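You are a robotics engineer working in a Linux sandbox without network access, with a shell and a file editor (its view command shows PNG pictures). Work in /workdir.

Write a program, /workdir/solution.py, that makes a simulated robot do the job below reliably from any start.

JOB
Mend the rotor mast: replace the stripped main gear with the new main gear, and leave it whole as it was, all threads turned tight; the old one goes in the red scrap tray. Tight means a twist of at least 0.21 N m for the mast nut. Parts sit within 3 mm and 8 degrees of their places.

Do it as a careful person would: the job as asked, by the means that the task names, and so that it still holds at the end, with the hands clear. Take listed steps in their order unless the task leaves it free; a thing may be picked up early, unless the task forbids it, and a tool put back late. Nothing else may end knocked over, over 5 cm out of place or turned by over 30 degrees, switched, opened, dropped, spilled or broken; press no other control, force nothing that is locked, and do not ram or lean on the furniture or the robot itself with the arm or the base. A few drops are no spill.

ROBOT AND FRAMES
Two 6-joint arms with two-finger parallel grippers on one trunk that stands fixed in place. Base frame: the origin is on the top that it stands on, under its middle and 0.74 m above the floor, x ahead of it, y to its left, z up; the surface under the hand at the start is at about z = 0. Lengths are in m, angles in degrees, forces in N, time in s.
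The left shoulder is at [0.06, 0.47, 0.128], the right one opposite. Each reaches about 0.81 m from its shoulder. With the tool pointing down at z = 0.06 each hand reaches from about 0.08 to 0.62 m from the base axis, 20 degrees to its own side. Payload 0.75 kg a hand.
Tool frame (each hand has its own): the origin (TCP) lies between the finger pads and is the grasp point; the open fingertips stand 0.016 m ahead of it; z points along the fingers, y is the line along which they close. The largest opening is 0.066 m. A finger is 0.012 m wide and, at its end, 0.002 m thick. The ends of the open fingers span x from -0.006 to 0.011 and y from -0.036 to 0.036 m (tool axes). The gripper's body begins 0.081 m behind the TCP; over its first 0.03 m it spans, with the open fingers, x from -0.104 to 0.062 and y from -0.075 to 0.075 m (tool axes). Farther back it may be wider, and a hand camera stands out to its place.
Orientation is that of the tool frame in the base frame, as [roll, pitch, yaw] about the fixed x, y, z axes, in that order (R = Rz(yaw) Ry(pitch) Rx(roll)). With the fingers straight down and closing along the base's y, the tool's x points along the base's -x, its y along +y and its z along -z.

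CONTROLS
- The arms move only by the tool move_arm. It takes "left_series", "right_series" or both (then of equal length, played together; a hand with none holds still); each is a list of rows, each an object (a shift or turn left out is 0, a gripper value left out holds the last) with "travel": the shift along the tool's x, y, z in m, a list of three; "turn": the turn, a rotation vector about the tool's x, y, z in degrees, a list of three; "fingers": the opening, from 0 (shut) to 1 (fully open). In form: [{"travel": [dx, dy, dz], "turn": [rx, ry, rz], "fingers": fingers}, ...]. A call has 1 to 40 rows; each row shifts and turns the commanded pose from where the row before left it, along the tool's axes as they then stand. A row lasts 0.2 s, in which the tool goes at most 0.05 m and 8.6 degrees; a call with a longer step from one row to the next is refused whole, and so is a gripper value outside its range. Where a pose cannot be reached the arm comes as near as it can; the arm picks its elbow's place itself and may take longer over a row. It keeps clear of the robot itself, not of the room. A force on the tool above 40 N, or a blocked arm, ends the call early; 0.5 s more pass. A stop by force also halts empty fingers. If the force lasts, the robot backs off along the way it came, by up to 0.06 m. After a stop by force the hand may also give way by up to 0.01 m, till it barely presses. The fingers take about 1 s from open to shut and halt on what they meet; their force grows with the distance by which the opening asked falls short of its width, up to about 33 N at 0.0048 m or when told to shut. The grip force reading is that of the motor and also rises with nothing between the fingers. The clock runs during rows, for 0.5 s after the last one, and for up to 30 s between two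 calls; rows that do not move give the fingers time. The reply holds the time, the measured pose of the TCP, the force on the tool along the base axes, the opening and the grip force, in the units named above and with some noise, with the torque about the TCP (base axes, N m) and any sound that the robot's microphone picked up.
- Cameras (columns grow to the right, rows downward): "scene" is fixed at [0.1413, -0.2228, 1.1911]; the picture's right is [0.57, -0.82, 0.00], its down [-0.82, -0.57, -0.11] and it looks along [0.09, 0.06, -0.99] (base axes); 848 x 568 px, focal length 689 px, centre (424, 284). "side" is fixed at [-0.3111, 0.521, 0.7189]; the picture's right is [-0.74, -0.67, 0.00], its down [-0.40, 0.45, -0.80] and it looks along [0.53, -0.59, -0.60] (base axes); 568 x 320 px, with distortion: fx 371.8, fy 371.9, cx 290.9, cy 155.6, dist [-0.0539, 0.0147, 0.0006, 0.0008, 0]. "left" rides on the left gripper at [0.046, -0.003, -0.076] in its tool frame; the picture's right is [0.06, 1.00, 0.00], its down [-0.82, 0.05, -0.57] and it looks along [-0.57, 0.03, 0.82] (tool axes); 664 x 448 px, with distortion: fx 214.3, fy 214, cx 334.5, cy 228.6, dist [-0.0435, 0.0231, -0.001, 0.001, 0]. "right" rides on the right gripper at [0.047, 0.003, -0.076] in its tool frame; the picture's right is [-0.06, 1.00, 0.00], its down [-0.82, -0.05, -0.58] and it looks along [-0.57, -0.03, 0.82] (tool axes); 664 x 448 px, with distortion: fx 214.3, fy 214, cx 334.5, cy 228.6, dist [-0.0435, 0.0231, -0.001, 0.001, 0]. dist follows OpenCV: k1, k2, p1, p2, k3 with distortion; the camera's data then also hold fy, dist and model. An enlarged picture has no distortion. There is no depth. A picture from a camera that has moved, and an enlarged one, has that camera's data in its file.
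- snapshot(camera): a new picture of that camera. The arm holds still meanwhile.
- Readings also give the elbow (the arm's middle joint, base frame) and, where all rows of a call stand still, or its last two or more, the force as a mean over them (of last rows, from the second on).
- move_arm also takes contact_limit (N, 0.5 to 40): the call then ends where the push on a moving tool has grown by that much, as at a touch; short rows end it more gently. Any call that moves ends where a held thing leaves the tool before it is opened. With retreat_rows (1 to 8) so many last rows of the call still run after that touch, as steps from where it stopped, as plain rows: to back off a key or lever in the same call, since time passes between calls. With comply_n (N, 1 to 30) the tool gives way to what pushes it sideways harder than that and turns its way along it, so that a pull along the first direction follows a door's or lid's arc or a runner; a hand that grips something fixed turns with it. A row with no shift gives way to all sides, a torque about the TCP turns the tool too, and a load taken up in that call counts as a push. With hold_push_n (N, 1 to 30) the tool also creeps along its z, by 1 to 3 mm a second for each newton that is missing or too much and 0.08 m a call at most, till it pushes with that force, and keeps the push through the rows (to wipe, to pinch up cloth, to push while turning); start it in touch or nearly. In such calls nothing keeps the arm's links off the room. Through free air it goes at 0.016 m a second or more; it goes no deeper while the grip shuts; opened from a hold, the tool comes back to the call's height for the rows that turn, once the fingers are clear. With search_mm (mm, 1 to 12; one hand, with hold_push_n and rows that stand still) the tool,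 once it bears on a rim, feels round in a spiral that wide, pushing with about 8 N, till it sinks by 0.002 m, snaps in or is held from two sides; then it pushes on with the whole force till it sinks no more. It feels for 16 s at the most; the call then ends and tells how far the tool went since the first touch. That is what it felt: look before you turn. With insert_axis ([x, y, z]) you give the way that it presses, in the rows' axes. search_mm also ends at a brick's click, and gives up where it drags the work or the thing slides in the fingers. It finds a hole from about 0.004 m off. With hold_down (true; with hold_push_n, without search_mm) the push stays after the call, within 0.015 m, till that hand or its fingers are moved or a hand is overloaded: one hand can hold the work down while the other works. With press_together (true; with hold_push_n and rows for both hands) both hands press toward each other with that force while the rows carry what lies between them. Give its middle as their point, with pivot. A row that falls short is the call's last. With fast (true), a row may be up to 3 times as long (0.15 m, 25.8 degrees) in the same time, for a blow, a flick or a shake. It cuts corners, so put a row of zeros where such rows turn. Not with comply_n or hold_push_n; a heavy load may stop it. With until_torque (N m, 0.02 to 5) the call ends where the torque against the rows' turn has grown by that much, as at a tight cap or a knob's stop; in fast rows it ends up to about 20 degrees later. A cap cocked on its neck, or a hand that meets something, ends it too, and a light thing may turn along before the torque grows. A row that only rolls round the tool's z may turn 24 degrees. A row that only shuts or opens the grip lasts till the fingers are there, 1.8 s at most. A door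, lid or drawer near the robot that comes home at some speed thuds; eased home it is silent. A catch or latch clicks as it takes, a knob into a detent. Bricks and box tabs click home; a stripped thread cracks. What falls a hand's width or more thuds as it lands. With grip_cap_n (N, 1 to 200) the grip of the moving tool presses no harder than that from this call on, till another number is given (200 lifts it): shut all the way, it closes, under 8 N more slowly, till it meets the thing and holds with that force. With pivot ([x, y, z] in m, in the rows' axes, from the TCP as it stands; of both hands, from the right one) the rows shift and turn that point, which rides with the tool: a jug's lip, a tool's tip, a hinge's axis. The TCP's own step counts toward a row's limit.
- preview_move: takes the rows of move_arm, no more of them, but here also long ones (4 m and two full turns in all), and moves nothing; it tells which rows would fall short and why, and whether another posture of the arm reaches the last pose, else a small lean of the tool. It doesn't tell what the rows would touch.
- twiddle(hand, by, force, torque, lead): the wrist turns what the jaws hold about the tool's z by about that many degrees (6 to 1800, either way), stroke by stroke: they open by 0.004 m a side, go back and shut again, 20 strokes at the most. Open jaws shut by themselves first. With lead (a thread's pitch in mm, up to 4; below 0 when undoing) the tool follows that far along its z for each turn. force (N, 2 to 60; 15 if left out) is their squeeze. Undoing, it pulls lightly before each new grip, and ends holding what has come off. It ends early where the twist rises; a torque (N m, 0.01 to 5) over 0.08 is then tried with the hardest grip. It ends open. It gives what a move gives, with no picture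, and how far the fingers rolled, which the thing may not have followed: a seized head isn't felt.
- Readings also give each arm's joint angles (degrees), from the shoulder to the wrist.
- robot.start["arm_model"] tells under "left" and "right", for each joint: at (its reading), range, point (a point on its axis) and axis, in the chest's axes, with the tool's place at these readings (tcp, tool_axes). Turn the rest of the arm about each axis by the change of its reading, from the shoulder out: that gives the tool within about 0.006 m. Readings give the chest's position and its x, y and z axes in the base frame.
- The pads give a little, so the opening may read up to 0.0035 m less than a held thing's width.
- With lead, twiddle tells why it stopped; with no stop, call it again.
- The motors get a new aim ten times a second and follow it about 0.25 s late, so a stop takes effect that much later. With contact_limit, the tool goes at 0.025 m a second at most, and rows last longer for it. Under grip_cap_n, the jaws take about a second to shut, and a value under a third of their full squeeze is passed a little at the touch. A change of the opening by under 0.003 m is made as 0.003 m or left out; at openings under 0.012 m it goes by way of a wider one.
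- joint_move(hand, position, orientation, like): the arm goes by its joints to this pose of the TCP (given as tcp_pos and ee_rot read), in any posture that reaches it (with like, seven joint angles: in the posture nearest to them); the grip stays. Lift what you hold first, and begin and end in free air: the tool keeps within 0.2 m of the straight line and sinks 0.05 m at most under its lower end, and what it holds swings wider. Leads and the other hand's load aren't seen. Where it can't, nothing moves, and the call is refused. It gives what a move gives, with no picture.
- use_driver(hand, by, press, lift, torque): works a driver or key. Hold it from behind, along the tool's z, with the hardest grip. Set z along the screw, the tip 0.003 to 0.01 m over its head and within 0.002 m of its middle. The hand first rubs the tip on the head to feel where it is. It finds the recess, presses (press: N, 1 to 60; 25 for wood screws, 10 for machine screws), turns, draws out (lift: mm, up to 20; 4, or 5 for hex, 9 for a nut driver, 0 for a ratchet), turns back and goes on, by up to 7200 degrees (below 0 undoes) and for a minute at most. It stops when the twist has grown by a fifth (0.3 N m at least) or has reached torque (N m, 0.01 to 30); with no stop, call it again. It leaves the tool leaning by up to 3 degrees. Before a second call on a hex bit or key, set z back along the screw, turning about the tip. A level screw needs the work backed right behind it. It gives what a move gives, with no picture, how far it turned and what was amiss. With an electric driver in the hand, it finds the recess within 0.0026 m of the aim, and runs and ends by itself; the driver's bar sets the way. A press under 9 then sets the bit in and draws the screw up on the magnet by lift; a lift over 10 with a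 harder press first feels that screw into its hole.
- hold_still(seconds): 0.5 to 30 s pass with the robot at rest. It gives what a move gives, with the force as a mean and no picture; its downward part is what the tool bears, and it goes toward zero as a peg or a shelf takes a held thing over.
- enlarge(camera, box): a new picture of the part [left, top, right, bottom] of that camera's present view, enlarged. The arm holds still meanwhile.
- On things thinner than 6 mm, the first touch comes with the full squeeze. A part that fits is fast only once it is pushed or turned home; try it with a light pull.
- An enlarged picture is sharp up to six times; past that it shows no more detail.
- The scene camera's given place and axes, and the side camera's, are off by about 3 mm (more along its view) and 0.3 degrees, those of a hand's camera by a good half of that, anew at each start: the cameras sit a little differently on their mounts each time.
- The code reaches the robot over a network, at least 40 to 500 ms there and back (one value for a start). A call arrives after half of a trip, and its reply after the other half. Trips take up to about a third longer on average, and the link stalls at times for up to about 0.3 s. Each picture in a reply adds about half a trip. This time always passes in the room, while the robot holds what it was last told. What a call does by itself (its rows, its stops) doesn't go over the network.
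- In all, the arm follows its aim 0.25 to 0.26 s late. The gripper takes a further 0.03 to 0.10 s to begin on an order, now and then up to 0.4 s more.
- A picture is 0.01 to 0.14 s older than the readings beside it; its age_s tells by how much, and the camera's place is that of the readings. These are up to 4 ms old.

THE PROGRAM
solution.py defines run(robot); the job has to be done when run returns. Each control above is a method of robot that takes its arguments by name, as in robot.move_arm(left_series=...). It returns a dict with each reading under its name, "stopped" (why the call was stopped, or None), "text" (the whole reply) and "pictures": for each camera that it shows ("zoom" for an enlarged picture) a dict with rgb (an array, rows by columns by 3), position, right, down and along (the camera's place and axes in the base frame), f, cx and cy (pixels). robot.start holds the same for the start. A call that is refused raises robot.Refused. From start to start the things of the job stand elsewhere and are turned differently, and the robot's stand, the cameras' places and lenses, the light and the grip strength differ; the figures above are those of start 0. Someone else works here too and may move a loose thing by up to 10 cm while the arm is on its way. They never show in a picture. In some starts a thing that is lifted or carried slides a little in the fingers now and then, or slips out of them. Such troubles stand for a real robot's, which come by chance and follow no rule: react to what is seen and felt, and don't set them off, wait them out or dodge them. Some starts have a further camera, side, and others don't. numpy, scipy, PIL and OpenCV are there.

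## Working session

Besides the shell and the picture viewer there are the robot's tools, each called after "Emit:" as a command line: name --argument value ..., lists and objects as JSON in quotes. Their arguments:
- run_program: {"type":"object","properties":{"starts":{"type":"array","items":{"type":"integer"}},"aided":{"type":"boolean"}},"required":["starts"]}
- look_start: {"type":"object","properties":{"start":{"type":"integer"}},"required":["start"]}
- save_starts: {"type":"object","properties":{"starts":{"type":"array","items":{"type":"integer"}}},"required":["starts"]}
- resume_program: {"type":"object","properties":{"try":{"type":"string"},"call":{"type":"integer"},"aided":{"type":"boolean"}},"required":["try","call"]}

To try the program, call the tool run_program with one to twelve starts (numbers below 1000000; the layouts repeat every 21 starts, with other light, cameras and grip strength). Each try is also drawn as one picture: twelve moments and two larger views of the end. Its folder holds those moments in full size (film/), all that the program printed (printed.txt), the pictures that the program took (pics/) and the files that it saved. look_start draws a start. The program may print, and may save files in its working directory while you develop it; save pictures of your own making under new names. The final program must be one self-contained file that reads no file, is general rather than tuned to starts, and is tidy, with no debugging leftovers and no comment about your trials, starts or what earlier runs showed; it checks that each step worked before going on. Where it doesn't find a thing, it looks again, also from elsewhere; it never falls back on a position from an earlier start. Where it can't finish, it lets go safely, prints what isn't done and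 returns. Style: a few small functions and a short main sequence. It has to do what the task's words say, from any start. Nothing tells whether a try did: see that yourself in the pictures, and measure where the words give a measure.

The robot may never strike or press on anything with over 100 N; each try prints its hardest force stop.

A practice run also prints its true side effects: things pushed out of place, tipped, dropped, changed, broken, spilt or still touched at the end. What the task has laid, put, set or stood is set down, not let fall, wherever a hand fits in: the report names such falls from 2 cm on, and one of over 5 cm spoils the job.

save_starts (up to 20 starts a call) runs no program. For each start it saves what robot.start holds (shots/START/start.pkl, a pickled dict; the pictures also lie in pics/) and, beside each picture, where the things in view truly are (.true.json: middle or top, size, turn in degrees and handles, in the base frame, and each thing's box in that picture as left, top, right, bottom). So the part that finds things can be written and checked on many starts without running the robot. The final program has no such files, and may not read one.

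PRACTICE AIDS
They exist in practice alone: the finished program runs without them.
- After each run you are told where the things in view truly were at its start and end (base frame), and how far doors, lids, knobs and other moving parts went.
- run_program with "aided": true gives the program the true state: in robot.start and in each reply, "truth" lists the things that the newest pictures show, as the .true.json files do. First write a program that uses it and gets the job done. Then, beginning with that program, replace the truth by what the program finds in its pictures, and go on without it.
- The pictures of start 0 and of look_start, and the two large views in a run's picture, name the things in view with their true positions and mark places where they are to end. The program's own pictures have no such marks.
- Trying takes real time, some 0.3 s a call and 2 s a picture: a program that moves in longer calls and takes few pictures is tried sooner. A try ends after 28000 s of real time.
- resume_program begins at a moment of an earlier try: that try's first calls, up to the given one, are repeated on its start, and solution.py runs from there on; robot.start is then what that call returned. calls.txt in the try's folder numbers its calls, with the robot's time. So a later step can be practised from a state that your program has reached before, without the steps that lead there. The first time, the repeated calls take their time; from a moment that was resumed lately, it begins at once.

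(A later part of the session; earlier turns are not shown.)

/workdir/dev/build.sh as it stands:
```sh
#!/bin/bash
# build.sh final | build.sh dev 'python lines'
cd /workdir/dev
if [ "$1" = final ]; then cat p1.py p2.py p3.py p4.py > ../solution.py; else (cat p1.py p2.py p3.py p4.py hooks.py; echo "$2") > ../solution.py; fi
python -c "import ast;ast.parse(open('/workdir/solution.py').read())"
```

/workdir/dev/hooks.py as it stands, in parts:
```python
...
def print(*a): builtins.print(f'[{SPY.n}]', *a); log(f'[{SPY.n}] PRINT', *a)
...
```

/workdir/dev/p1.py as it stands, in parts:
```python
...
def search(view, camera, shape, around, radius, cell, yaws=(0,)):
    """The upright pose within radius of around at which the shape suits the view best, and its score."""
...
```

View /workdir/runs/028_start20/film.png

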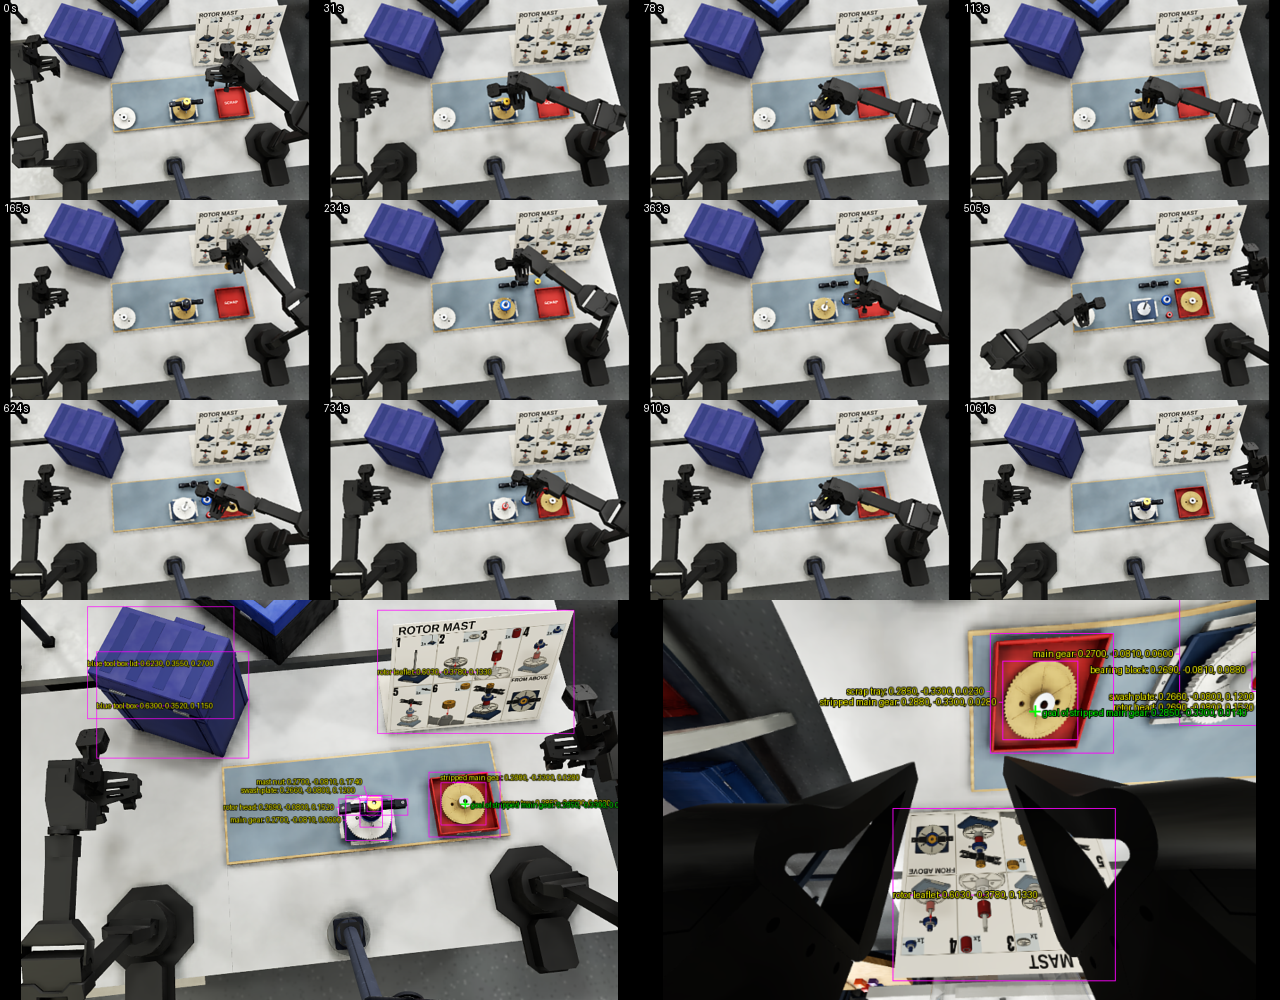

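```bash
cd /workdir/runs; ls 028_start59 028_start59/pics | head -30; head -5 028_start59/calls.txt | cut -c1-300; for d in 028_*; do echo $d $(grep -ci -e crack -e thud -e click $d/calls.txt); done
```

```text
028_start59:
calls.txt
film
film.png
pics
printed.txt
solution.py

028_start59/pics:
000_left.json
000_left.png
000_right.json
000_right.png
000_scene.json
000_scene.png
000_side.json
000_side.png
003_left.json
003_left.png
004_zoom.json
004_zoom.png
008_right.json
008_right.png
009_zoom.json
009_zoom.png
010_scene.json
010_scene.png
011_scene.json
011_scene.png
014_right.json
1 2.4 s move_arm
2 3.6 s move_arm
3 3.8 s snapshot
4 4.1 s enlarge
5 6.6 s move_arm
028_start20 0
028_start43 0
028_start44 0
028_start45 0
028_start47 0
028_start48 0
028_start53 0
028_start57 0
028_start59 0
028_start61 0
028_start70 0
028_start78 0
```

```bash
cd /workdir/dev; grep '====' ../runs/023_start13/log.txt | sed -n 7,10p; ./build.sh dev 'RESUME=("023_start13",8); LAST=8; VERBOSE=0
def extra(b):
    from PIL import Image
    h=b.right; take(b,b.block)
    b.block.aside=pose(.135,-.29,.01,-90); set_down(b,h,b.block.aside); ims=[]
    for hd in (-60,0,60,120,180):
        h.lift(.13); travel(h,tool_pose(.135,-.29,.13,hd)); travel(h,pose(z=.03)@b.block.grasp(hd)@pose(.015))
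        v=h.snapshot(); h.locate([v],b.landmarks()); z=h.enlarge(v,inv(h.camera())@b.block.place,.008); ims.append(z.lens["rgb"])
    h.lift(.13); hover(h,pose(z=.046),90); v=h.snapshot(); ims.append(h.enlarge(v,inv(h.camera())@pose(z=.046),.056).lens["rgb"])
    ims=[cv2.resize(i,(664,448)) for i in ims]
    Image.fromarray(np.vstack([np.hstack(ims[:3]),np.hstack(ims[3:])])).save("sides.png")
'
```

```text
==== step 6 scrap the old gear at call 176 (570 s, cpu 32)
==== step 7 fit the new gear at call 216 (697 s, cpu 40)
==== step 8 refit the block at call 286 (921 s, cpu 52)
==== step 9 refit the swashplate at call 324 (1031 s, cpu 56)
```

Emit:
resume_program --try "023_start13" --call 286 --aided true

```text
start 13: the program ran to its end; ended at 559 s after 63 calls; force stops 0; side effects: none; picture: runs/029_start13/film.png
truly, at the start (base frame, m): main gear middle [0.287, 0.22, 0.024], turned 71.0 degrees; swashplate middle [0.266, -0.08, 0.12], turned -90.0 degrees; rotor head middle [0.27, -0.08, 0.152], turned -90.0 degrees; mast nut middle [0.27, -0.08, 0.174], turned -90.0 degrees; stripped main gear middle [0.27, -0.08, 0.06], turned -90.0 degrees; red scrap tray inside top [0.285, -0.33, 0.014], turned -90.0 degrees; scrap tray middle [0.285, -0.33, 0.023], turned -90.0 degrees; blue tool box lid middle [0.623, 0.355, 0.27], turned to -0.0 degrees (shut 0.0, open 100.0); mast stand middle [0.27, -0.08, 0.093], turned -90.0 degrees; rotor project board middle [0.325, -0.08, 0.01], turned -90.0 degrees; rotor leaflet middle [0.58, -0.41, 0.133], turned -88.0 degrees; blue tool box middle [0.631, 0.352, 0.115], turned 65.0 degrees
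truly, at the end (base frame, m): main gear middle [0.27, -0.081, 0.06], turned 89.0 degrees; bearing block middle [0.405, -0.37, 0.024], turned -172.0 degrees; swashplate middle [0.311, -0.2, 0.028], turned -179.0 degrees; rotor head middle [0.4, -0.15, 0.025], turned -89.0 degrees; mast nut middle [0.405, -0.279, 0.017], turned 61.0 degrees; stripped main gear middle [0.288, -0.326, 0.028], turned -89.0 degrees; red scrap tray inside top [0.285, -0.33, 0.014], turned -90.0 degrees; mast stand middle [0.27, -0.081, 0.093], turned -90.0 degrees; rotor project board middle [0.325, -0.08, 0.01], turned -90.0 degrees; scrap tray middle [0.285, -0.33, 0.023], turned -90.0 degrees; blue tool box lid middle [0.623, 0.355, 0.27], turned to -0.0 degrees (shut 0.0, open 100.0); wing project board middle [0.137, -0.1, -0.116], turned -90.0 degrees; blue tool box middle [0.631, 0.352, 0.115], turned 65.0 degrees
truly, parts that move: blue tool box lid turns from 0 (shut) to 100 (open) degrees: -0 at the start, -0 to -0 on the way, -0 at the end
```

View /workdir/runs/029_start13/sides.png

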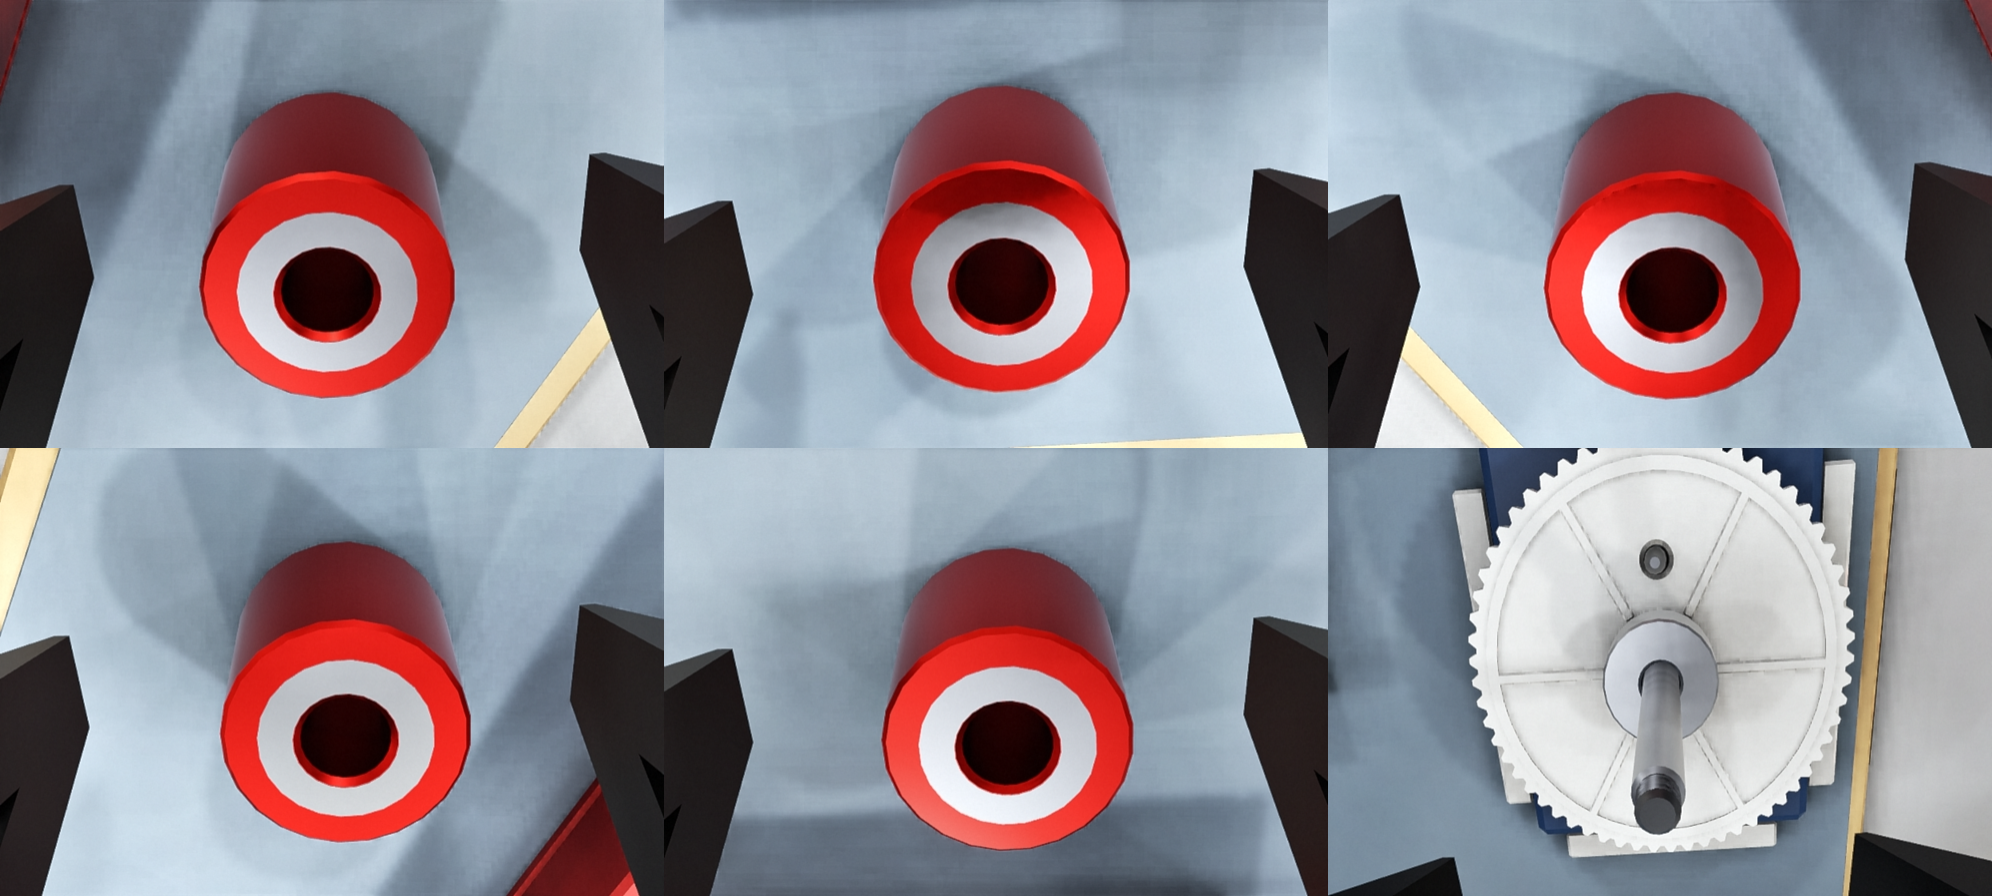

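```bash
cd /workdir/runs; grep -e 'bearing block' -e MOVED 029_start13/log.txt | cut -c1-190; echo; grep -h -e 'bearing block' -e '==== step [589]' 023_start13/log.txt | cut -c1-190
```

```text
[289] spot bearing block True r0.12 c0.95 s0.89 t1.00 [ -40.2 -124.4   10.2] y-89.9 l0.1 |est-true [-0.2  0.6  0.2] ty-90.0 tt0
[296] spot bearing block True r0.01 c0.94 s0.86 t1.00 [ -40.5 -124.7   11.4] y-89.9 l0.4 |est-true [-0.5  0.4  1.4] ty-90.0 tt0
[308] hold True bearing block s0.90 w0.0286 d [ 1.2 -0.   1.7] [-0.   0.1  0. ] part [ 131.6 -288.6   57.9] y-90.1 l0.4 |est-true [-0.3  1.3  2.9] ty-90.0 tt1

==== step 5 take off the block at call 146 (480 s, cpu 28)
[152] spot bearing block True r0.006 c0.62 s0.89 t0.85 [-0.3 -0.4 75.3] y-0.0 l0.1 |est-true [-0.3 -0.4  1.3] ty0.0 tt0
[157] spot bearing block True r0.006 c0.63 s0.82 t0.85 [-0.  -0.4 75. ] y-0.0 l0.1 |est-true [-0.  -0.4  1. ] ty0.0 tt0
[170] hold True bearing block s0.90 w0.0286 d [ 0.4 -0.1 -0.7] [ 0.2 -0.   0. ] part [ -39.9 -126.5   61.9] y-89.8 l0.2 |est-true [0.1 0.6 0.9] ty-90.0 tt0
==== step 8 refit the block at call 286 (921 s, cpu 52)
[289] spot bearing block True r0.12 c0.96 s0.90 t1.00 [ -41.1 -124.8   10. ] y-89.9 l0.1 |est-true [-0.1  0.3  0. ] ty-90.0 tt0
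[296] spot bearing block True r0.01 c0.94 s0.84 t1.00 [ -41.4 -125.1   11.4] y-89.9 l0.4 |est-true [-0.4 -0.   1.4] ty-90.0 tt0
[308] hold True bearing block s0.82 w0.0286 d [ 0.  -0.2  0.3] [ 0.4 -0.1 -0.1] part [  0.4  -1.6 199.7] y0.0 l0.5 |est-true [0.3 0.5 0.7] ty0.0 tt0
[324] spot bearing block True r0.006 c0.51 s0.85 t0.77 [ 0.   0.3 75.4] y0.2 l0.2 |est-true [0.  0.3 1.4] ty0.0 tt0
==== step 9 refit the swashplate at call 324 (1031 s, cpu 56)
```

```bash
cd /workdir/dev; ./build.sh dev 'VERBOSE=1'; df -h /workdir | tail -1; du -sh /workdir/runs; grep -h PRINT ../runs/02[123]_*/log.txt | sed 's/^\[[0-9]*\] //' | sort | uniq -c
```

```text
/dev/vda        252G  5.4G   76G   7% /
3.8G	/workdir/runs
      1 PRINT NOT DONE refit the head
      3 PRINT the bearing block is not between the fingers
      1 PRINT the bearing block is not where it was
      4 PRINT the new gear does not go down the mast
      1 PRINT the new gear does not sit right
      1 PRINT the new gear is not between the fingers
      3 PRINT the new gear is not where it was
      5 PRINT the right arm does not get to its goal
      2 PRINT the rotor head is not between the fingers
      1 PRINT the rotor head is not where it was
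      2 PRINT the stripped gear is not between the fingers
      4 PRINT the swashplate does not sit right
      3 PRINT the swashplate is not between the fingers
      1 PRINT the swashplate is not where it was
```

Emit:
run_program --starts '[100,101,102,103,104,105,106,107,108,109,110,111]' --aided true

```text
start 100: the program ran to its end; ended at 931 s after 494 calls; force stops 0; side effects: none; picture: runs/030_start100/film.png
truly, at the start (base frame, m): main gear middle [0.3, 0.149, 0.024], turned -25.0 degrees; bearing block middle [0.27, -0.08, 0.088], turned -90.0 degrees; swashplate middle [0.266, -0.08, 0.12], turned -90.0 degrees; rotor head middle [0.27, -0.08, 0.152], turned -90.0 degrees; mast nut middle [0.27, -0.08, 0.174], turned -90.0 degrees; stripped main gear middle [0.27, -0.08, 0.06], turned -90.0 degrees; red scrap tray inside top [0.285, -0.33, 0.014], turned -90.0 degrees; blue tool box lid middle [0.623, 0.355, 0.27], turned to -0.0 degrees (shut 0.0, open 100.0); scrap tray middle [0.285, -0.33, 0.023], turned -90.0 degrees; blue tool box middle [0.631, 0.352, 0.115], turned 65.0 degrees; mast stand middle [0.27, -0.08, 0.093], turned -90.0 degrees; rotor project board middle [0.325, -0.08, 0.01], turned -90.0 degrees; rotor leaflet middle [0.588, -0.402, 0.133], turned -87.0 degrees
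truly, at the end (base frame, m): main gear middle [0.27, -0.081, 0.06], turned -90.0 degrees; bearing block middle [0.27, -0.081, 0.088], turned -102.0 degrees; swashplate middle [0.266, -0.08, 0.12], turned -90.0 degrees; rotor head middle [0.27, -0.08, 0.152], turned -90.0 degrees; mast nut middle [0.27, -0.08, 0.174], turned -106.0 degrees; stripped main gear middle [0.286, -0.327, 0.028], turned -90.0 degrees; red scrap tray inside top [0.285, -0.33, 0.014], turned -90.0 degrees; scrap tray middle [0.285, -0.33, 0.023], turned -90.0 degrees; blue tool box lid middle [0.623, 0.355, 0.27], turned to -0.0 degrees (shut 0.0, open 100.0); rotor leaflet middle [0.588, -0.402, 0.133], turned -87.0 degrees; blue tool box middle [0.631, 0.352, 0.115], turned 65.0 degrees; mast stand middle [0.27, -0.08, 0.093], turned -90.0 degrees
truly, parts that move: blue tool box lid turns from 0 (shut) to 100 (open) degrees: -0 at the start, -0 to -0 on the way, -0 at the end
[158] the bearing block is not between the fingers

start 101: the program ran to its end; ended at 823 s after 476 calls; force stops 0; side effects: none; picture: runs/030_start101/film.png
truly, at the start (base frame, m): main gear middle [0.208, 0.071, 0.024], turned -70.0 degrees; bearing block middle [0.27, -0.08, 0.088], turned -90.0 degrees; swashplate middle [0.266, -0.08, 0.12], turned -90.0 degrees; rotor head middle [0.27, -0.08, 0.152], turned -90.0 degrees; mast nut middle [0.27, -0.08, 0.174], turned -90.0 degrees; stripped main gear middle [0.27, -0.08, 0.06], turned -90.0 degrees; red scrap tray inside top [0.285, -0.33, 0.014], turned -90.0 degrees; blue tool box lid middle [0.623, 0.355, 0.27], turned to -0.0 degrees (shut 0.0, open 100.0); scrap tray middle [0.285, -0.33, 0.023], turned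 -90.0 degrees; blue tool box middle [0.63, 0.352, 0.115], turned 65.0 degrees; mast stand middle [0.27, -0.08, 0.093], turned -90.0 degrees; rotor project board middle [0.325, -0.08, 0.01], turned -90.0 degrees; rotor leaflet middle [0.594, -0.39, 0.133], turned -95.0 degrees
truly, at the end (base frame, m): main gear middle [0.271, -0.08, 0.06], turned -90.0 degrees; bearing block middle [0.27, -0.081, 0.088], turned -91.0 degrees; swashplate middle [0.266, -0.081, 0.12], turned -90.0 degrees; rotor head middle [0.27, -0.081, 0.152], turned -90.0 degrees; mast nut middle [0.27, -0.08, 0.174], turned -92.0 degrees; stripped main gear middle [0.285, -0.326, 0.028], turned -90.0 degrees; red scrap tray inside top [0.285, -0.33, 0.014], turned -90.0 degrees; scrap tray middle [0.285, -0.33, 0.023], turned -90.0 degrees; blue tool box lid middle [0.623, 0.355, 0.27], turned to -0.0 degrees (shut 0.0, open 100.0); rotor leaflet middle [0.594, -0.39, 0.133], turned -95.0 degrees; blue tool box middle [0.63, 0.352, 0.115], turned 65.0 degrees; mast stand middle [0.27, -0.08, 0.093], turned -90.0 degrees
truly, parts that move: blue tool box lid turns from 0 (shut) to 100 (open) degrees: -0 at the start, -0 to -0 on the way, -0 at the end

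start 102: the program ran to its end; ended at 838 s after 513 calls; force stops 0; side effects: none; picture: runs/030_start102/film.png
truly, at the start (base frame, m): main gear middle [0.211, 0.145, 0.024], turned -74.0 degrees; bearing block middle [0.27, -0.08, 0.088], turned -90.0 degrees; swashplate middle [0.266, -0.08, 0.12], turned -90.0 degrees; rotor head middle [0.27, -0.08, 0.152], turned -90.0 degrees; mast nut middle [0.27, -0.08, 0.174], turned -90.0 degrees; stripped main gear middle [0.27, -0.08, 0.06], turned -90.0 degrees; red scrap tray inside top [0.285, -0.33, 0.014], turned -90.0 degrees; blue tool box lid middle [0.623, 0.355, 0.27], turned to -0.0 degrees (shut 0.0, open 100.0); mast stand middle [0.27, -0.08, 0.093], turned -90.0 degrees; scrap tray middle [0.285, -0.33, 0.023], turned -90.0 degrees; blue tool box middle [0.631, 0.352, 0.115], turned 65.0 degrees; rotor project board middle [0.325, -0.08, 0.01], turned -90.0 degrees; rotor leaflet middle [0.602, -0.405, 0.133], turned -86.0 degrees
truly, at the end (base frame, m): main gear middle [0.271, -0.081, 0.06], turned -90.0 degrees; bearing block middle [0.271, -0.08, 0.088], turned -96.0 degrees; swashplate middle [0.266, -0.08, 0.12], turned -90.0 degrees; rotor head middle [0.27, -0.08, 0.152], turned -90.0 degrees; mast nut middle [0.27, -0.08, 0.174], turned -107.0 degrees; stripped main gear middle [0.288, -0.327, 0.028], turned -90.0 degrees; red scrap tray inside top [0.285, -0.33, 0.014], turned -90.0 degrees; scrap tray middle [0.285, -0.33, 0.023], turned -90.0 degrees; blue tool box lid middle [0.623, 0.355, 0.27], turned to -0.0 degrees (shut 0.0, open 100.0); rotor leaflet middle [0.602, -0.405, 0.133], turned -86.0 degrees; blue tool box middle [0.631, 0.352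, 0.115], turned 65.0 degrees
truly, parts that move: blue tool box lid turns from 0 (shut) to 100 (open) degrees: -0 at the start, -0 to -0 on the way, -0 at the end
[330] the swashplate is not between the fingers
[354] the swashplate is not between the fingers

start 103: the program ran to its end; ended at 989 s after 536 calls; force stops 0; side effects: none; picture: runs/030_start103/film.png
truly, at the start (base frame, m): main gear middle [0.186, 0.215, 0.023], turned 94.0 degrees; swashplate middle [0.266, -0.08, 0.12], turned -90.0 degrees; rotor head middle [0.27, -0.08, 0.152], turned -90.0 degrees; mast nut middle [0.27, -0.08, 0.174], turned -90.0 degrees; stripped main gear middle [0.27, -0.08, 0.06], turned -90.0 degrees; red scrap tray inside top [0.285, -0.33, 0.014], turned -90.0 degrees; blue tool box lid middle [0.623, 0.355, 0.27], turned to -0.0 degrees (shut 0.0, open 100.0); mast stand middle [0.27, -0.08, 0.093], turned -90.0 degrees; scrap tray middle [0.285, -0.33, 0.023], turned -90.0 degrees; blue tool box middle [0.631, 0.352, 0.115], turned 65.0 degrees; rotor project board middle [0.325, -0.08, 0.01], turned -90.0 degrees; rotor leaflet middle [0.598, -0.389, 0.133], turned -92.0 degrees
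truly, at the end (base frame, m): main gear middle [0.27, -0.081, 0.06], turned 90.0 degrees; bearing block middle [0.27, -0.08, 0.088], turned -65.0 degrees; swashplate middle [0.266, -0.08, 0.12], turned -90.0 degrees; rotor head middle [0.27, -0.081, 0.152], turned -90.0 degrees; mast nut middle [0.27, -0.081, 0.174], turned -90.0 degrees; stripped main gear middle [0.285, -0.328, 0.028], turned -91.0 degrees; red scrap tray inside top [0.285, -0.33, 0.014], turned -90.0 degrees; scrap tray middle [0.285, -0.33, 0.023], turned -90.0 degrees; blue tool box lid middle [0.623, 0.355, 0.27], turned to -0.0 degrees (shut 0.0, open 100.0); rotor leaflet middle [0.598, -0.389, 0.133], turned -92.0 degrees; blue tool box middle [0.631, 0.352, 0.115], turned 65.0 degrees; mast stand middle [0.27, -0.081, 0.093], turned -90.0 degrees
truly, parts that move: blue tool box lid turns from 0 (shut) to 100 (open) degrees: -0 at the start, -0 to -0 on the way, -0 at the end
[162] the bearing block is not between the fingers
[245] the new gear is not where it was
[407] the rotor head is not between the fingers

start 104: the program ran to its end; ended at 881 s after 472 calls; force stops 0; side effects: none; picture: runs/030_start104/film.png
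truly, at the start (base frame, m): main gear middle [0.26, 0.219, 0.024], turned -130.0 degrees; bearing block middle [0.27, -0.08, 0.088], turned -90.0 degrees; swashplate middle [0.266, -0.08, 0.12], turned -90.0 degrees; rotor head middle [0.27, -0.08, 0.152], turned -90.0 degrees; mast nut middle [0.27, -0.08, 0.174], turned -90.0 degrees; stripped main gear middle [0.27, -0.08, 0.06], turned -90.0 degrees; red scrap tray inside top [0.285, -0.33, 0.014], turned -90.0 degrees; blue tool box lid middle [0.623, 0.355, 0.27], turned to -0.0 degrees (shut 0.0, open 100.0); scrap tray middle [0.285, -0.33, 0.023], turned -90.0 degrees; blue tool box middle [0.63, 0.352, 0.115], turned 65.0 degrees; mast stand middle [0.27, -0.08, 0.093], turned -90.0 degrees; rotor project board middle [0.325, -0.08, 0.01], turned -90.0 degrees; rotor leaflet middle [0.603, -0.378, 0.133], turned -90.0 degrees
truly, at the end (base frame, m): main gear middle [0.27, -0.08, 0.06], turned -89.0 degrees; bearing block middle [0.271, -0.08, 0.088], turned -90.0 degrees; swashplate middle [0.267, -0.08, 0.12], turned -90.0 degrees; rotor head middle [0.27, -0.081, 0.152], turned -90.0 degrees; mast nut middle [0.27, -0.08, 0.174], turned -137.0 degrees; stripped main gear middle [0.289, -0.326, 0.028], turned -90.0 degrees; red scrap tray inside top [0.285, -0.33, 0.014], turned -90.0 degrees; scrap tray middle [0.285, -0.33, 0.023], turned -90.0 degrees; blue tool box lid middle [0.623, 0.355, 0.27], turned to -0.0 degrees (shut 0.0, open 100.0); rotor leaflet middle [0.603, -0.378, 0.133], turned -90.0 degrees; blue tool box middle [0.63, 0.352, 0.115], turned 65.0 degrees
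truly, parts that move: blue tool box lid turns from 0 (shut) to 100 (open) degrees: -0 at the start, -0 to -0 on the way, -0 at the end

start 105: the program ran to its end; ended at 758 s after 469 calls; force stops 0; side effects: none; picture: runs/030_start105/film.png
truly, at the start (base frame, m): main gear middle [0.272, 0.258, 0.024], turned -121.0 degrees; bearing block middle [0.27, -0.08, 0.088], turned -90.0 degrees; swashplate middle [0.266, -0.08, 0.12], turned -90.0 degrees; rotor head middle [0.27, -0.08, 0.152], turned -90.0 degrees; mast nut middle [0.27, -0.08, 0.174], turned -90.0 degrees; stripped main gear middle [0.27, -0.08, 0.06], turned -90.0 degrees; red scrap tray inside top [0.285, -0.33, 0.014], turned -90.0 degrees; scrap tray middle [0.285, -0.33, 0.023], turned -90.0 degrees; blue tool box lid middle [0.623, 0.355, 0.27], turned to -0.0 degrees (shut 0.0, open 100.0); mast stand middle [0.27, -0.08, 0.093], turned -90.0 degrees; rotor leaflet middle [0.575, -0.415, 0.133], turned -92.0 degrees; rotor project board middle [0.325, -0.08, 0.01], turned -90.0 degrees; blue tool box middle [0.63, 0.352, 0.115], turned 65.0 degrees
truly, at the end (base frame, m): main gear middle [0.27, -0.081, 0.06], turned -90.0 degrees; bearing block middle [0.27, -0.08, 0.088], turned -91.0 degrees; swashplate middle [0.266, -0.081, 0.12], turned -90.0 degrees; rotor head middle [0.27, -0.081, 0.152], turned -90.0 degrees; mast nut middle [0.27, -0.08, 0.174], turned -82.0 degrees; stripped main gear middle [0.288, -0.328, 0.028], turned -90.0 degrees; red scrap tray inside top [0.285, -0.33, 0.014], turned -90.0 degrees; scrap tray middle [0.285, -0.33, 0.023], turned -90.0 degrees; rotor leaflet middle [0.575, -0.415, 0.133], turned -92.0 degrees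; blue tool box lid middle [0.623, 0.355, 0.27], turned to -0.0 degrees (shut 0.0, open 100.0); blue tool box middle [0.63, 0.352, 0.115], turned 65.0 degrees
truly, parts that move: blue tool box lid turns from 0 (shut) to 100 (open) degrees: -0 at the start, -0 to -0 on the way, -0 at the end

start 106: the program ran to its end; ended at 773 s after 470 calls; force stops 0; side effects: none; picture: runs/030_start106/film.png
truly, at the start (base frame, m): main gear middle [0.284, 0.22, 0.024], turned 128.0 degrees; bearing block middle [0.27, -0.08, 0.088], turned -90.0 degrees; swashplate middle [0.266, -0.08, 0.12], turned -90.0 degrees; rotor head middle [0.27, -0.08, 0.152], turned -90.0 degrees; mast nut middle [0.27, -0.08, 0.174], turned -90.0 degrees; stripped main gear middle [0.27, -0.08, 0.06], turned -90.0 degrees; red scrap tray inside top [0.285, -0.33, 0.014], turned -90.0 degrees; mast stand middle [0.27, -0.08, 0.093], turned -90.0 degrees; scrap tray middle [0.285, -0.33, 0.023], turned -90.0 degrees; rotor project board middle [0.325, -0.08, 0.01], turned -90.0 degrees; rotor leaflet middle [0.568, -0.425, 0.133], turned -90.0 degrees
truly, at the end (base frame, m): main gear middle [0.27, -0.081, 0.06], turned 90.0 degrees; bearing block middle [0.27, -0.08, 0.088], turned -91.0 degrees; swashplate middle [0.266, -0.08, 0.12], turned -90.0 degrees; rotor head middle [0.27, -0.08, 0.152], turned -90.0 degrees; mast nut middle [0.27, -0.08, 0.174], turned -100.0 degrees; stripped main gear middle [0.287, -0.327, 0.028], turned -90.0 degrees; red scrap tray inside top [0.285, -0.33, 0.014], turned -90.0 degrees; scrap tray middle [0.285, -0.33, 0.023], turned -90.0 degrees; rotor leaflet middle [0.568, -0.425, 0.133], turned -90.0 degrees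; blue tool box lid middle [0.623, 0.355, 0.27], turned to -0.0 degrees (shut 0.0, open 100.0); blue tool box middle [0.63, 0.352, 0.115], turned 65.0 degrees; mast stand middle [0.27, -0.08, 0.093], turned -90.0 degrees
truly, parts that move: blue tool box lid turns from 0 (shut) to 100 (open) degrees: -0 at the start, -0 to -0 on the way, -0 at the end

start 107: the program ran to its end; ended at 826 s after 466 calls; force stops 0; side effects: none; picture: runs/030_start107/film.png
truly, at the start (base frame, m): main gear middle [0.266, 0.19, 0.024], turned -150.0 degrees; bearing block middle [0.27, -0.08, 0.088], turned -90.0 degrees; swashplate middle [0.266, -0.08, 0.12], turned -90.0 degrees; rotor head middle [0.27, -0.08, 0.152], turned -90.0 degrees; mast nut middle [0.27, -0.08, 0.174], turned -90.0 degrees; stripped main gear middle [0.27, -0.08, 0.06], turned -90.0 degrees; red scrap tray inside top [0.285, -0.33, 0.014], turned -90.0 degrees; blue tool box lid middle [0.623, 0.355, 0.27], turned to -0.0 degrees (shut 0.0, open 100.0); scrap tray middle [0.285, -0.33, 0.023], turned -90.0 degrees; blue tool box middle [0.631, 0.352, 0.115], turned 65.0 degrees; mast stand middle [0.27, -0.08, 0.093], turned -90.0 degrees; rotor project board middle [0.325, -0.08, 0.01], turned -90.0 degrees; rotor leaflet middle [0.603, -0.394, 0.133], turned -90.0 degrees
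truly, at the end (base frame, m): main gear middle [0.27, -0.081, 0.06], turned -90.0 degrees; bearing block middle [0.27, -0.08, 0.088], turned -90.0 degrees; swashplate middle [0.266, -0.081, 0.12], turned -90.0 degrees; rotor head middle [0.27, -0.081, 0.152], turned -90.0 degrees; mast nut middle [0.27, -0.081, 0.174], turned -128.0 degrees; stripped main gear middle [0.288, -0.327, 0.028], turned -90.0 degrees; red scrap tray inside top [0.285, -0.33, 0.014], turned -90.0 degrees; scrap tray middle [0.285, -0.33, 0.023], turned -90.0 degrees; blue tool box lid middle [0.623, 0.355, 0.27], turned to -0.0 degrees (shut 0.0, open 100.0); rotor leaflet middle [0.603, -0.394, 0.133], turned -90.0 degrees; blue tool box middle [0.631, 0.352, 0.115], turned 65.0 degrees; mast stand middle [0.27, -0.081, 0.093], turned -90.0 degrees
truly, parts that move: blue tool box lid turns from 0 (shut) to 100 (open) degrees: -0 at the start, -0 to -0 on the way, -0 at the end

start 108: the program ran to its end; ended at 767 s after 480 calls; force stops 0; side effects: none; picture: runs/030_start108/film.png
truly, at the start (base frame, m): main gear middle [0.331, 0.207, 0.024], turned -52.0 degrees; bearing block middle [0.27, -0.08, 0.088], turned -90.0 degrees; swashplate middle [0.266, -0.08, 0.12], turned -90.0 degrees; rotor head middle [0.27, -0.08, 0.152], turned -90.0 degrees; mast nut middle [0.27, -0.08, 0.174], turned -90.0 degrees; stripped main gear middle [0.27, -0.08, 0.06], turned -90.0 degrees; red scrap tray inside top [0.285, -0.33, 0.014], turned -90.0 degrees; scrap tray middle [0.285, -0.33, 0.023], turned -90.0 degrees; mast stand middle [0.27, -0.08, 0.093], turned -90.0 degrees; rotor project board middle [0.325, -0.08, 0.01], turned -90.0 degrees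; rotor leaflet middle [0.584, -0.395, 0.133], turned -88.0 degrees
truly, at the end (base frame, m): main gear middle [0.271, -0.08, 0.06], turned -90.0 degrees; bearing block middle [0.27, -0.079, 0.088], turned -90.0 degrees; swashplate middle [0.266, -0.08, 0.12], turned -90.0 degrees; rotor head middle [0.27, -0.08, 0.152], turned -90.0 degrees; mast nut middle [0.27, -0.08, 0.174], turned -99.0 degrees; stripped main gear middle [0.288, -0.323, 0.028], turned -90.0 degrees; red scrap tray inside top [0.285, -0.33, 0.014], turned -90.0 degrees; scrap tray middle [0.285, -0.33, 0.023], turned -90.0 degrees; rotor leaflet middle [0.584, -0.395, 0.133], turned -88.0 degrees; blue tool box lid middle [0.623, 0.355, 0.27], turned to -0.0 degrees (shut 0.0, open 100.0); blue tool box middle [0.63, 0.352, 0.115], turned 65.0 degrees
truly, parts that move: blue tool box lid turns from 0 (shut) to 100 (open) degrees: -0 at the start, -0 to -0 on the way, -0 at the end

start 109: the program ran to its end; ended at 786 s after 470 calls; force stops 0; side effects: none; picture: runs/030_start109/film.png
truly, at the start (base frame, m): main gear middle [0.248, 0.151, 0.024], turned -162.0 degrees; bearing block middle [0.27, -0.08, 0.088], turned -90.0 degrees; swashplate middle [0.266, -0.08, 0.12], turned -90.0 degrees; rotor head middle [0.27, -0.08, 0.152], turned -90.0 degrees; mast nut middle [0.27, -0.08, 0.174], turned -90.0 degrees; stripped main gear middle [0.27, -0.08, 0.06], turned -90.0 degrees; red scrap tray inside top [0.285, -0.33, 0.014], turned -90.0 degrees; scrap tray middle [0.285, -0.33, 0.023], turned -90.0 degrees; blue tool box lid middle [0.623, 0.355, 0.27], turned to -0.0 degrees (shut 0.0, open 100.0); mast stand middle [0.27, -0.08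, 0.093], turned -90.0 degrees; rotor leaflet middle [0.579, -0.397, 0.133], turned -87.0 degrees; rotor project board middle [0.325, -0.08, 0.01], turned -90.0 degrees; blue tool box middle [0.631, 0.352, 0.115], turned 65.0 degrees
truly, at the end (base frame, m): main gear middle [0.271, -0.081, 0.06], turned -90.0 degrees; bearing block middle [0.271, -0.08, 0.088], turned -90.0 degrees; swashplate middle [0.266, -0.081, 0.12], turned -90.0 degrees; rotor head middle [0.271, -0.08, 0.152], turned -90.0 degrees; mast nut middle [0.27, -0.08, 0.174], turned -85.0 degrees; stripped main gear middle [0.288, -0.326, 0.028], turned -91.0 degrees; red scrap tray inside top [0.285, -0.33, 0.014], turned -90.0 degrees; scrap tray middle [0.285, -0.33, 0.023], turned -90.0 degrees; rotor leaflet middle [0.579, -0.397, 0.133], turned -87.0 degrees; blue tool box lid middle [0.623, 0.355, 0.27], turned to -0.0 degrees (shut 0.0, open 100.0); blue tool box middle [0.631, 0.352, 0.115], turned 65.0 degrees; mast stand middle [0.27, -0.08, 0.093], turned -90.0 degrees
truly, parts that move: blue tool box lid turns from 0 (shut) to 100 (open) degrees: -0 at the start, -0 to -0 on the way, -0 at the end

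start 110: the program ran to its end; ended at 805 s after 489 calls; force stops 0; side effects: none; picture: runs/030_start110/film.png
truly, at the start (base frame, m): main gear middle [0.321, 0.23, 0.024], turned -158.0 degrees; bearing block middle [0.27, -0.08, 0.088], turned -90.0 degrees; swashplate middle [0.266, -0.08, 0.12], turned -90.0 degrees; rotor head middle [0.27, -0.08, 0.152], turned -90.0 degrees; mast nut middle [0.27, -0.08, 0.174], turned -90.0 degrees; stripped main gear middle [0.27, -0.08, 0.06], turned -90.0 degrees; red scrap tray inside top [0.285, -0.33, 0.014], turned -90.0 degrees; scrap tray middle [0.285, -0.33, 0.023], turned -90.0 degrees; blue tool box lid middle [0.623, 0.355, 0.27], turned to -0.0 degrees (shut 0.0, open 100.0); mast stand middle [0.27, -0.08, 0.093], turned -90.0 degrees; rotor project board middle [0.325, -0.08, 0.01], turned -90.0 degrees; rotor leaflet middle [0.607, -0.39, 0.133], turned -91.0 degrees; blue tool box middle [0.631, 0.352, 0.115], turned 65.0 degrees
truly, at the end (base frame, m): main gear middle [0.27, -0.081, 0.06], turned -90.0 degrees; bearing block middle [0.27, -0.081, 0.088], turned -90.0 degrees; swashplate middle [0.266, -0.081, 0.12], turned -90.0 degrees; rotor head middle [0.27, -0.081, 0.152], turned -90.0 degrees; mast nut middle [0.27, -0.081, 0.174], turned -80.0 degrees; stripped main gear middle [0.286, -0.328, 0.028], turned -90.0 degrees; red scrap tray inside top [0.285, -0.33, 0.014], turned -90.0 degrees; scrap tray middle [0.285, -0.33, 0.023], turned -90.0 degrees; blue tool box lid middle [0.623, 0.355, 0.27], turned to -0.0 degrees (shut 0.0, open 100.0); rotor leaflet middle [0.607, -0.39, 0.133], turned -91.0 degrees; blue tool box middle [0.631, 0.352,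 0.115], turned 65.0 degrees
truly, parts that move: blue tool box lid turns from 0 (shut) to 100 (open) degrees: -0 at the start, -0 to -0 on the way, -0 at the end
[361] the rotor head is not where it was

start 111: the program ran to its end; ended at 1046 s after 541 calls; force stops 0; side effects: none; picture: runs/030_start111/film.png
truly, at the start (base frame, m): main gear middle [0.25, 0.235, 0.024], turned 139.0 degrees; bearing block middle [0.27, -0.08, 0.088], turned -90.0 degrees; swashplate middle [0.266, -0.08, 0.12], turned -90.0 degrees; rotor head middle [0.27, -0.08, 0.152], turned -90.0 degrees; mast nut middle [0.27, -0.08, 0.174], turned -90.0 degrees; stripped main gear middle [0.27, -0.08, 0.06], turned -90.0 degrees; red scrap tray inside top [0.285, -0.33, 0.014], turned -90.0 degrees; scrap tray middle [0.285, -0.33, 0.023], turned -90.0 degrees; blue tool box lid middle [0.623, 0.355, 0.27], turned to -0.0 degrees (shut 0.0, open 100.0); mast stand middle [0.27, -0.08, 0.093], turned -90.0 degrees; rotor project board middle [0.325, -0.08, 0.01], turned -90.0 degrees; rotor leaflet middle [0.591, -0.408, 0.133], turned -95.0 degrees; blue tool box middle [0.63, 0.352, 0.115], turned 65.0 degrees
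truly, at the end (base frame, m): main gear middle [0.27, -0.08, 0.06], turned 90.0 degrees; bearing block middle [0.27, -0.08, 0.088], turned -90.0 degrees; swashplate middle [0.266, -0.08, 0.12], turned -90.0 degrees; rotor head middle [0.269, -0.08, 0.152], turned -90.0 degrees; mast nut middle [0.27, -0.08, 0.174], turned -130.0 degrees; stripped main gear middle [0.285, -0.326, 0.028], turned -91.0 degrees; red scrap tray inside top [0.285, -0.33, 0.014], turned -90.0 degrees; scrap tray middle [0.285, -0.33, 0.023], turned -90.0 degrees; blue tool box lid middle [0.623, 0.355, 0.27], turned to -0.0 degrees (shut 0.0, open 100.0); rotor leaflet middle [0.591, -0.408, 0.133], turned -95.0 degrees; blue tool box middle [0.63, 0.352, 0.115], turned 65.0 degrees
truly, parts that move: blue tool box lid turns from 0 (shut) to 100 (open) degrees: -0 at the start, -0 to -0 on the way, -0 at the end
[140] the swashplate is not between the fingers
[158] the swashplate is not where it was
[274] the new gear is not between the fingers
```

```bash
cd /workdir/dev; cat > near.py <<'E'
import sys,re,glob,numpy as np
for f in sorted(glob.glob(f'/workdir/runs/{sys.argv[1]}/log.txt')):
    out=[]
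    for l in open(f):
        l=l.rstrip(); bad=False
        m=re.search(r'est-true \[([^\]]*)\]',l); s=re.search(r' s([0-9.]+)',l)
        if ' False' in l and ' roll ' not in l: bad=True
        if m:
            e=np.array(m.group(1).split(),float)
            wide='r0.45' in l or 'r0.12' in l
            if np.hypot(*e[:2])>(6 if 'r0.45' in l else 3 if wide else 1.8) or abs(e[2])>(8 if wide else 3): bad=True
        if s and ' look ' in l and float(s.group(1))<.42: bad=True
        if s and (' spot ' in l or ' hold ' in l) and float(s.group(1))<.52: bad=True
        t=re.search(r' t([0-9.]+) ',l)
        if t and ' spot ' in l and float(t.group(1))<.52: bad=True
        if 'calibrate' in l and float(s.group(1))<.6: bad=True
        if 'MOVED' in l or 'PRINT' in l or ('!!' in l and 'torque grew' not in l): bad=True
        m=re.search(r'lower x\d+ (-?[0-9.]+)',l)
        if m and abs(float(m.group(1)))>2.5: bad=True
        if ' hold ' in l:
            m=re.search(r' d \[([^\]]*)\] \[([^\]]*)\]',l); a,b=[np.array(x.split(),float) for x in m.groups()]
            if np.linalg.norm(a)>4 or np.linalg.norm(b)>4: bad=True
        if bad: out.append(re.sub(r' +',' ',l)[:175])
    print('##',f.split('/')[-2]); print('\n'.join(out))
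E
python near.py '030_*'
```

```text
## 030_start100
[84] hold True mast nut s0.83 w0.0307 d [-0.4 -0.1 -0.7] [ 0.1 -0.5 -0. ] part [ 135.6 -195.7 61.4] y-0.3 l1.1 |est-true [ 0.6 2.1 -1.6] ty147.0 tt1
[156] !! stopped in row 5 (right hand): the held thing left the tool; the commanded pose is now the [('right', array([ 0., 4., 104.]), [0.2683, -0.081, 0.1358], 0.0096)]
[158] PRINT the bearing block is not between the fingers
[216] hold True stripped gear s0.64 w0.031 d [ 0.4 -0. 1.1] [ 3.4 -0. 5.9] part [ 14. -248.6 62.1] y-6.3 l0.7 |est-true [1. 0.2 0.1] ty-7.0 tt0
[239] spot new gear True r0.12 c0.45 s0.56 t1.00 [ 29.5 230.1 10.7] y62.9 l7.9 |est-true [-1.3 2.8 0.5] ty65.0 tt0
[362] hold True swashplate s0.74 w0.0178 d [-0.1 -0. -0.9] [-0.2 0.6 5. ] part [ -1.5 0. 200.1] y-5.2 l0.9 |est-true [ 0.6 -0.3 0.1] ty-5.0 tt1
## 030_start101
[204] spot scrap tray True r0.12 c0.71 s0.97 t1.00 [ 14.1 -246.8 5.2] y-0.0 l0.5 |est-true [-0.8 3.2 -5.3] ty0.0 tt0
## 030_start102
[328] !! stopped in row 7 (right hand): the held thing left the tool; the commanded pose is now the [('right', array([ 44., -124., 90.]), [0.3104, -0.202, 0.1413], 0.0)]
[330] PRINT the swashplate is not between the fingers
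[352] !! stopped in row 5 (right hand): the held thing left the tool; the commanded pose is now the [('right', array([ 43., -122., 89.]), [0.3097, -0.1998, 0.1222], 0.0)]
[354] PRINT the swashplate is not between the fingers
## 030_start103
[83] hold True mast nut s0.81 w0.0307 d [ 0.9 -0.1 1.3] [ 0. -0.4 -0. ] part [ 134.7 -203.2 57.1] y0.2 l0.3 |est-true [-0.2 -2.2 0.1] ty150.0 tt0
[160] !! stopped in row 4 (right hand): the held thing left the tool; the commanded pose is now the heard: thud [('right', array([ -37., -124., 223.]), [0.2283, -0.2026, 0.142
[162] PRINT the bearing block is not between the fingers
[243] MOVED main gear [0.186, 0.215, 0.023] (call 242) -> [0.099, 0.239, 0.014] yaw 94.0->86.0 tilt 0
[245] spot new gear False r0.01 c0.03 s0.12 t-1.00 [-82.1 295. 9.9] y4.1 l7.2 |est-true [ 87.2 -24.1 9.8] ty176.0 tt0
[245] PRINT the new gear is not where it was
[262] spot new gear True r0.12 c0.36 s0.50 t1.00 [-168.4 320.7 6.4] y-3.0 l3.1 |est-true [1.9 1.5 6.4] ty176.0 tt0
[405] !! stopped in row 5 (right hand): the held thing left the tool; the commanded pose is now the [('right', array([129., -66., 30.]), [0.3981, -0.1438, 0.0597], 0.0)]
[407] PRINT the rotor head is not between the fingers
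## 030_start104

## 030_start105

## 030_start106
[139] hold True swashplate s0.72 w0.0175 d [-1. -0.3 0.7] [ 0.4 -0.2 4. ] part [ 40.1 -125.7 61.2] y-93.7 l0.3 |est-true [0.4 0.4 0.2] ty266.0 tt0
[187] look True s0.40 shift [ 0.9 -0.7 -0.3] [-0.1 -0.1 -0.1] at [ -1. -2. 109.]
## 030_start107
[84] hold True mast nut s0.84 w0.0308 d [-0.4 -0.5 0.2] [ 0.1 -0.4 0. ] part [ 135.1 -197.9 59.6] y0.4 l0.6 |est-true [ 0.1 2. -0.4] ty147.0 tt0
## 030_start108
[177] spot scrap tray True r0.12 c0.68 s0.92 t1.00 [ 13.7 -246.7 5. ] y-0.1 l0.7 |est-true [-1.1 3.4 -5.5] ty0.0 tt0
[255] spot new gear True r0.01 c0.42 s0.42 t1.00 [ 68.6 204.8 12.9] y-1.3 l1.9 |est-true [-1.3 3.3 2.9] ty-1.0 tt0
[266] hold True new gear s0.61 w0.0308 d [-1.2 0.1 6.1] [-0. -2. -0.6] part [ 2.2 -1. 195.8] y0.5 l1.6 |est-true [ 0.1 0.4 -0.2] ty1.0 tt1
[273] lower x2 106.2 part [ 0.8 -1.1 152.3] y0.0 l1.0 F[0.6, -1.5, 1.2]
[290] look True s0.39 shift [ 0.1 0.3 -0.3] [ 0.1 -0. -0. ] at [ -1. 3. 116.]
## 030_start109
[184] look True s0.41 shift [-0.2 -0.4 -0.1] [-0. 0. 0.1] at [ -0. -3. 105.]
[230] hold True new gear s0.65 w0.0302 d [0.9 0.2 1.3] [-0.1 1.6 3.9] part [ 67.8 199. 58. ] y-3.5 l1.8 |est-true [ 0.2 -0.2 -1. ] ty-4.0 tt0
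[252] spot new gear True r0.01 c0.44 s0.44 t1.00 [ 69.3 202.4 11.1] y-1.1 l1.6 |est-true [-0.6 2. 1.1] ty-1.0 tt0
[276] look True s0.40 shift [-0.3 0.3 0.1] [-0. -0. -0.] at [ -2. 4. 106.]
## 030_start110
[84] hold True mast nut s0.84 w0.0307 d [-0.3 -0.2 -0.4] [ 0. -0.6 -0. ] part [ 134.3 -197.9 61. ] y-0.0 l0.8 |est-true [0.3 2. 0. ] ty152.0 tt0
[359] MOVED rotor head [0.399, -0.15, 0.025] (call 358) -> [0.415, -0.056, 0.025] yaw -90.0->-75.0 tilt 0
[361] spot rotor head False r0.01 c0.01 s0.09 t-1.00 [129. -68.8 8.2] y0.2 l0.7 |est-true [-15.8 -92.8 -2.3] ty15.0 tt0
[361] PRINT the rotor head is not where it was
## 030_start111
[85] hold True mast nut s0.82 w0.0307 d [ 0.6 -0.4 4.5] [ 0.7 -0.3 0.1] part [ 132.9 -200.9 53. ] y0.1 l0.3 |est-true [-0.1 1.1 -0. ] ty146.0 tt1
[138] !! stopped in row 4 (right hand): the held thing left the tool; the commanded pose is now the [('right', array([ 43., -125., 99.]), [0.3163, -0.2106, 0.0611], 0.0)]
[140] PRINT the swashplate is not between the fingers
[156] MOVED swashplate [0.31, -0.2, 0.028] (call 155) -> [0.289, -0.21, 0.028] yaw -172.0->-168.0 tilt 0
[158] spot swashplate False r0.01 c0.08 s0.30 t-1.00 [ 40.7 -123.4 8.6] y-81.6 l0.5 |est-true [21.1 10.4 -1.4] ty-78.0 tt0
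[158] PRINT the swashplate is not where it was
[272] !! stopped in row 6 (left hand): the held thing left the tool; the commanded pose is now the [('left', array([-18., 313., 41.]), [0.2565, 0.2384, 0.0901], 0.0)]
[274] PRINT the new gear is not between the fingers
[320] spot new gear True r0.12 c0.51 s0.53 t1.00 [ 69. 203.3 11.2] y1.4 l7.4 |est-true [-1.9 3.9 1. ] ty181.0 tt0
[325] spot new gear True r0.01 c0.52 s0.45 t1.00 [ 67.6 206.3 12.1] y1.1 l1.5 |est-true [-2.3 4.9 2.1] ty181.0 tt0
[335] hold True new gear s0.57 w0.0307 d [-4.1 -0. 4.8] [ 0.4 -2.3 0.5] part [ 2.9 -2.9 197.8] y-0.7 l2.1 |est-true [-0.4 0.5 -1.2] ty179.0 tt2
[347] look True s0.39 shift [-0.2 0.7 0.2] [0. 0. 0.] at [ -1. 6. 110.]
```

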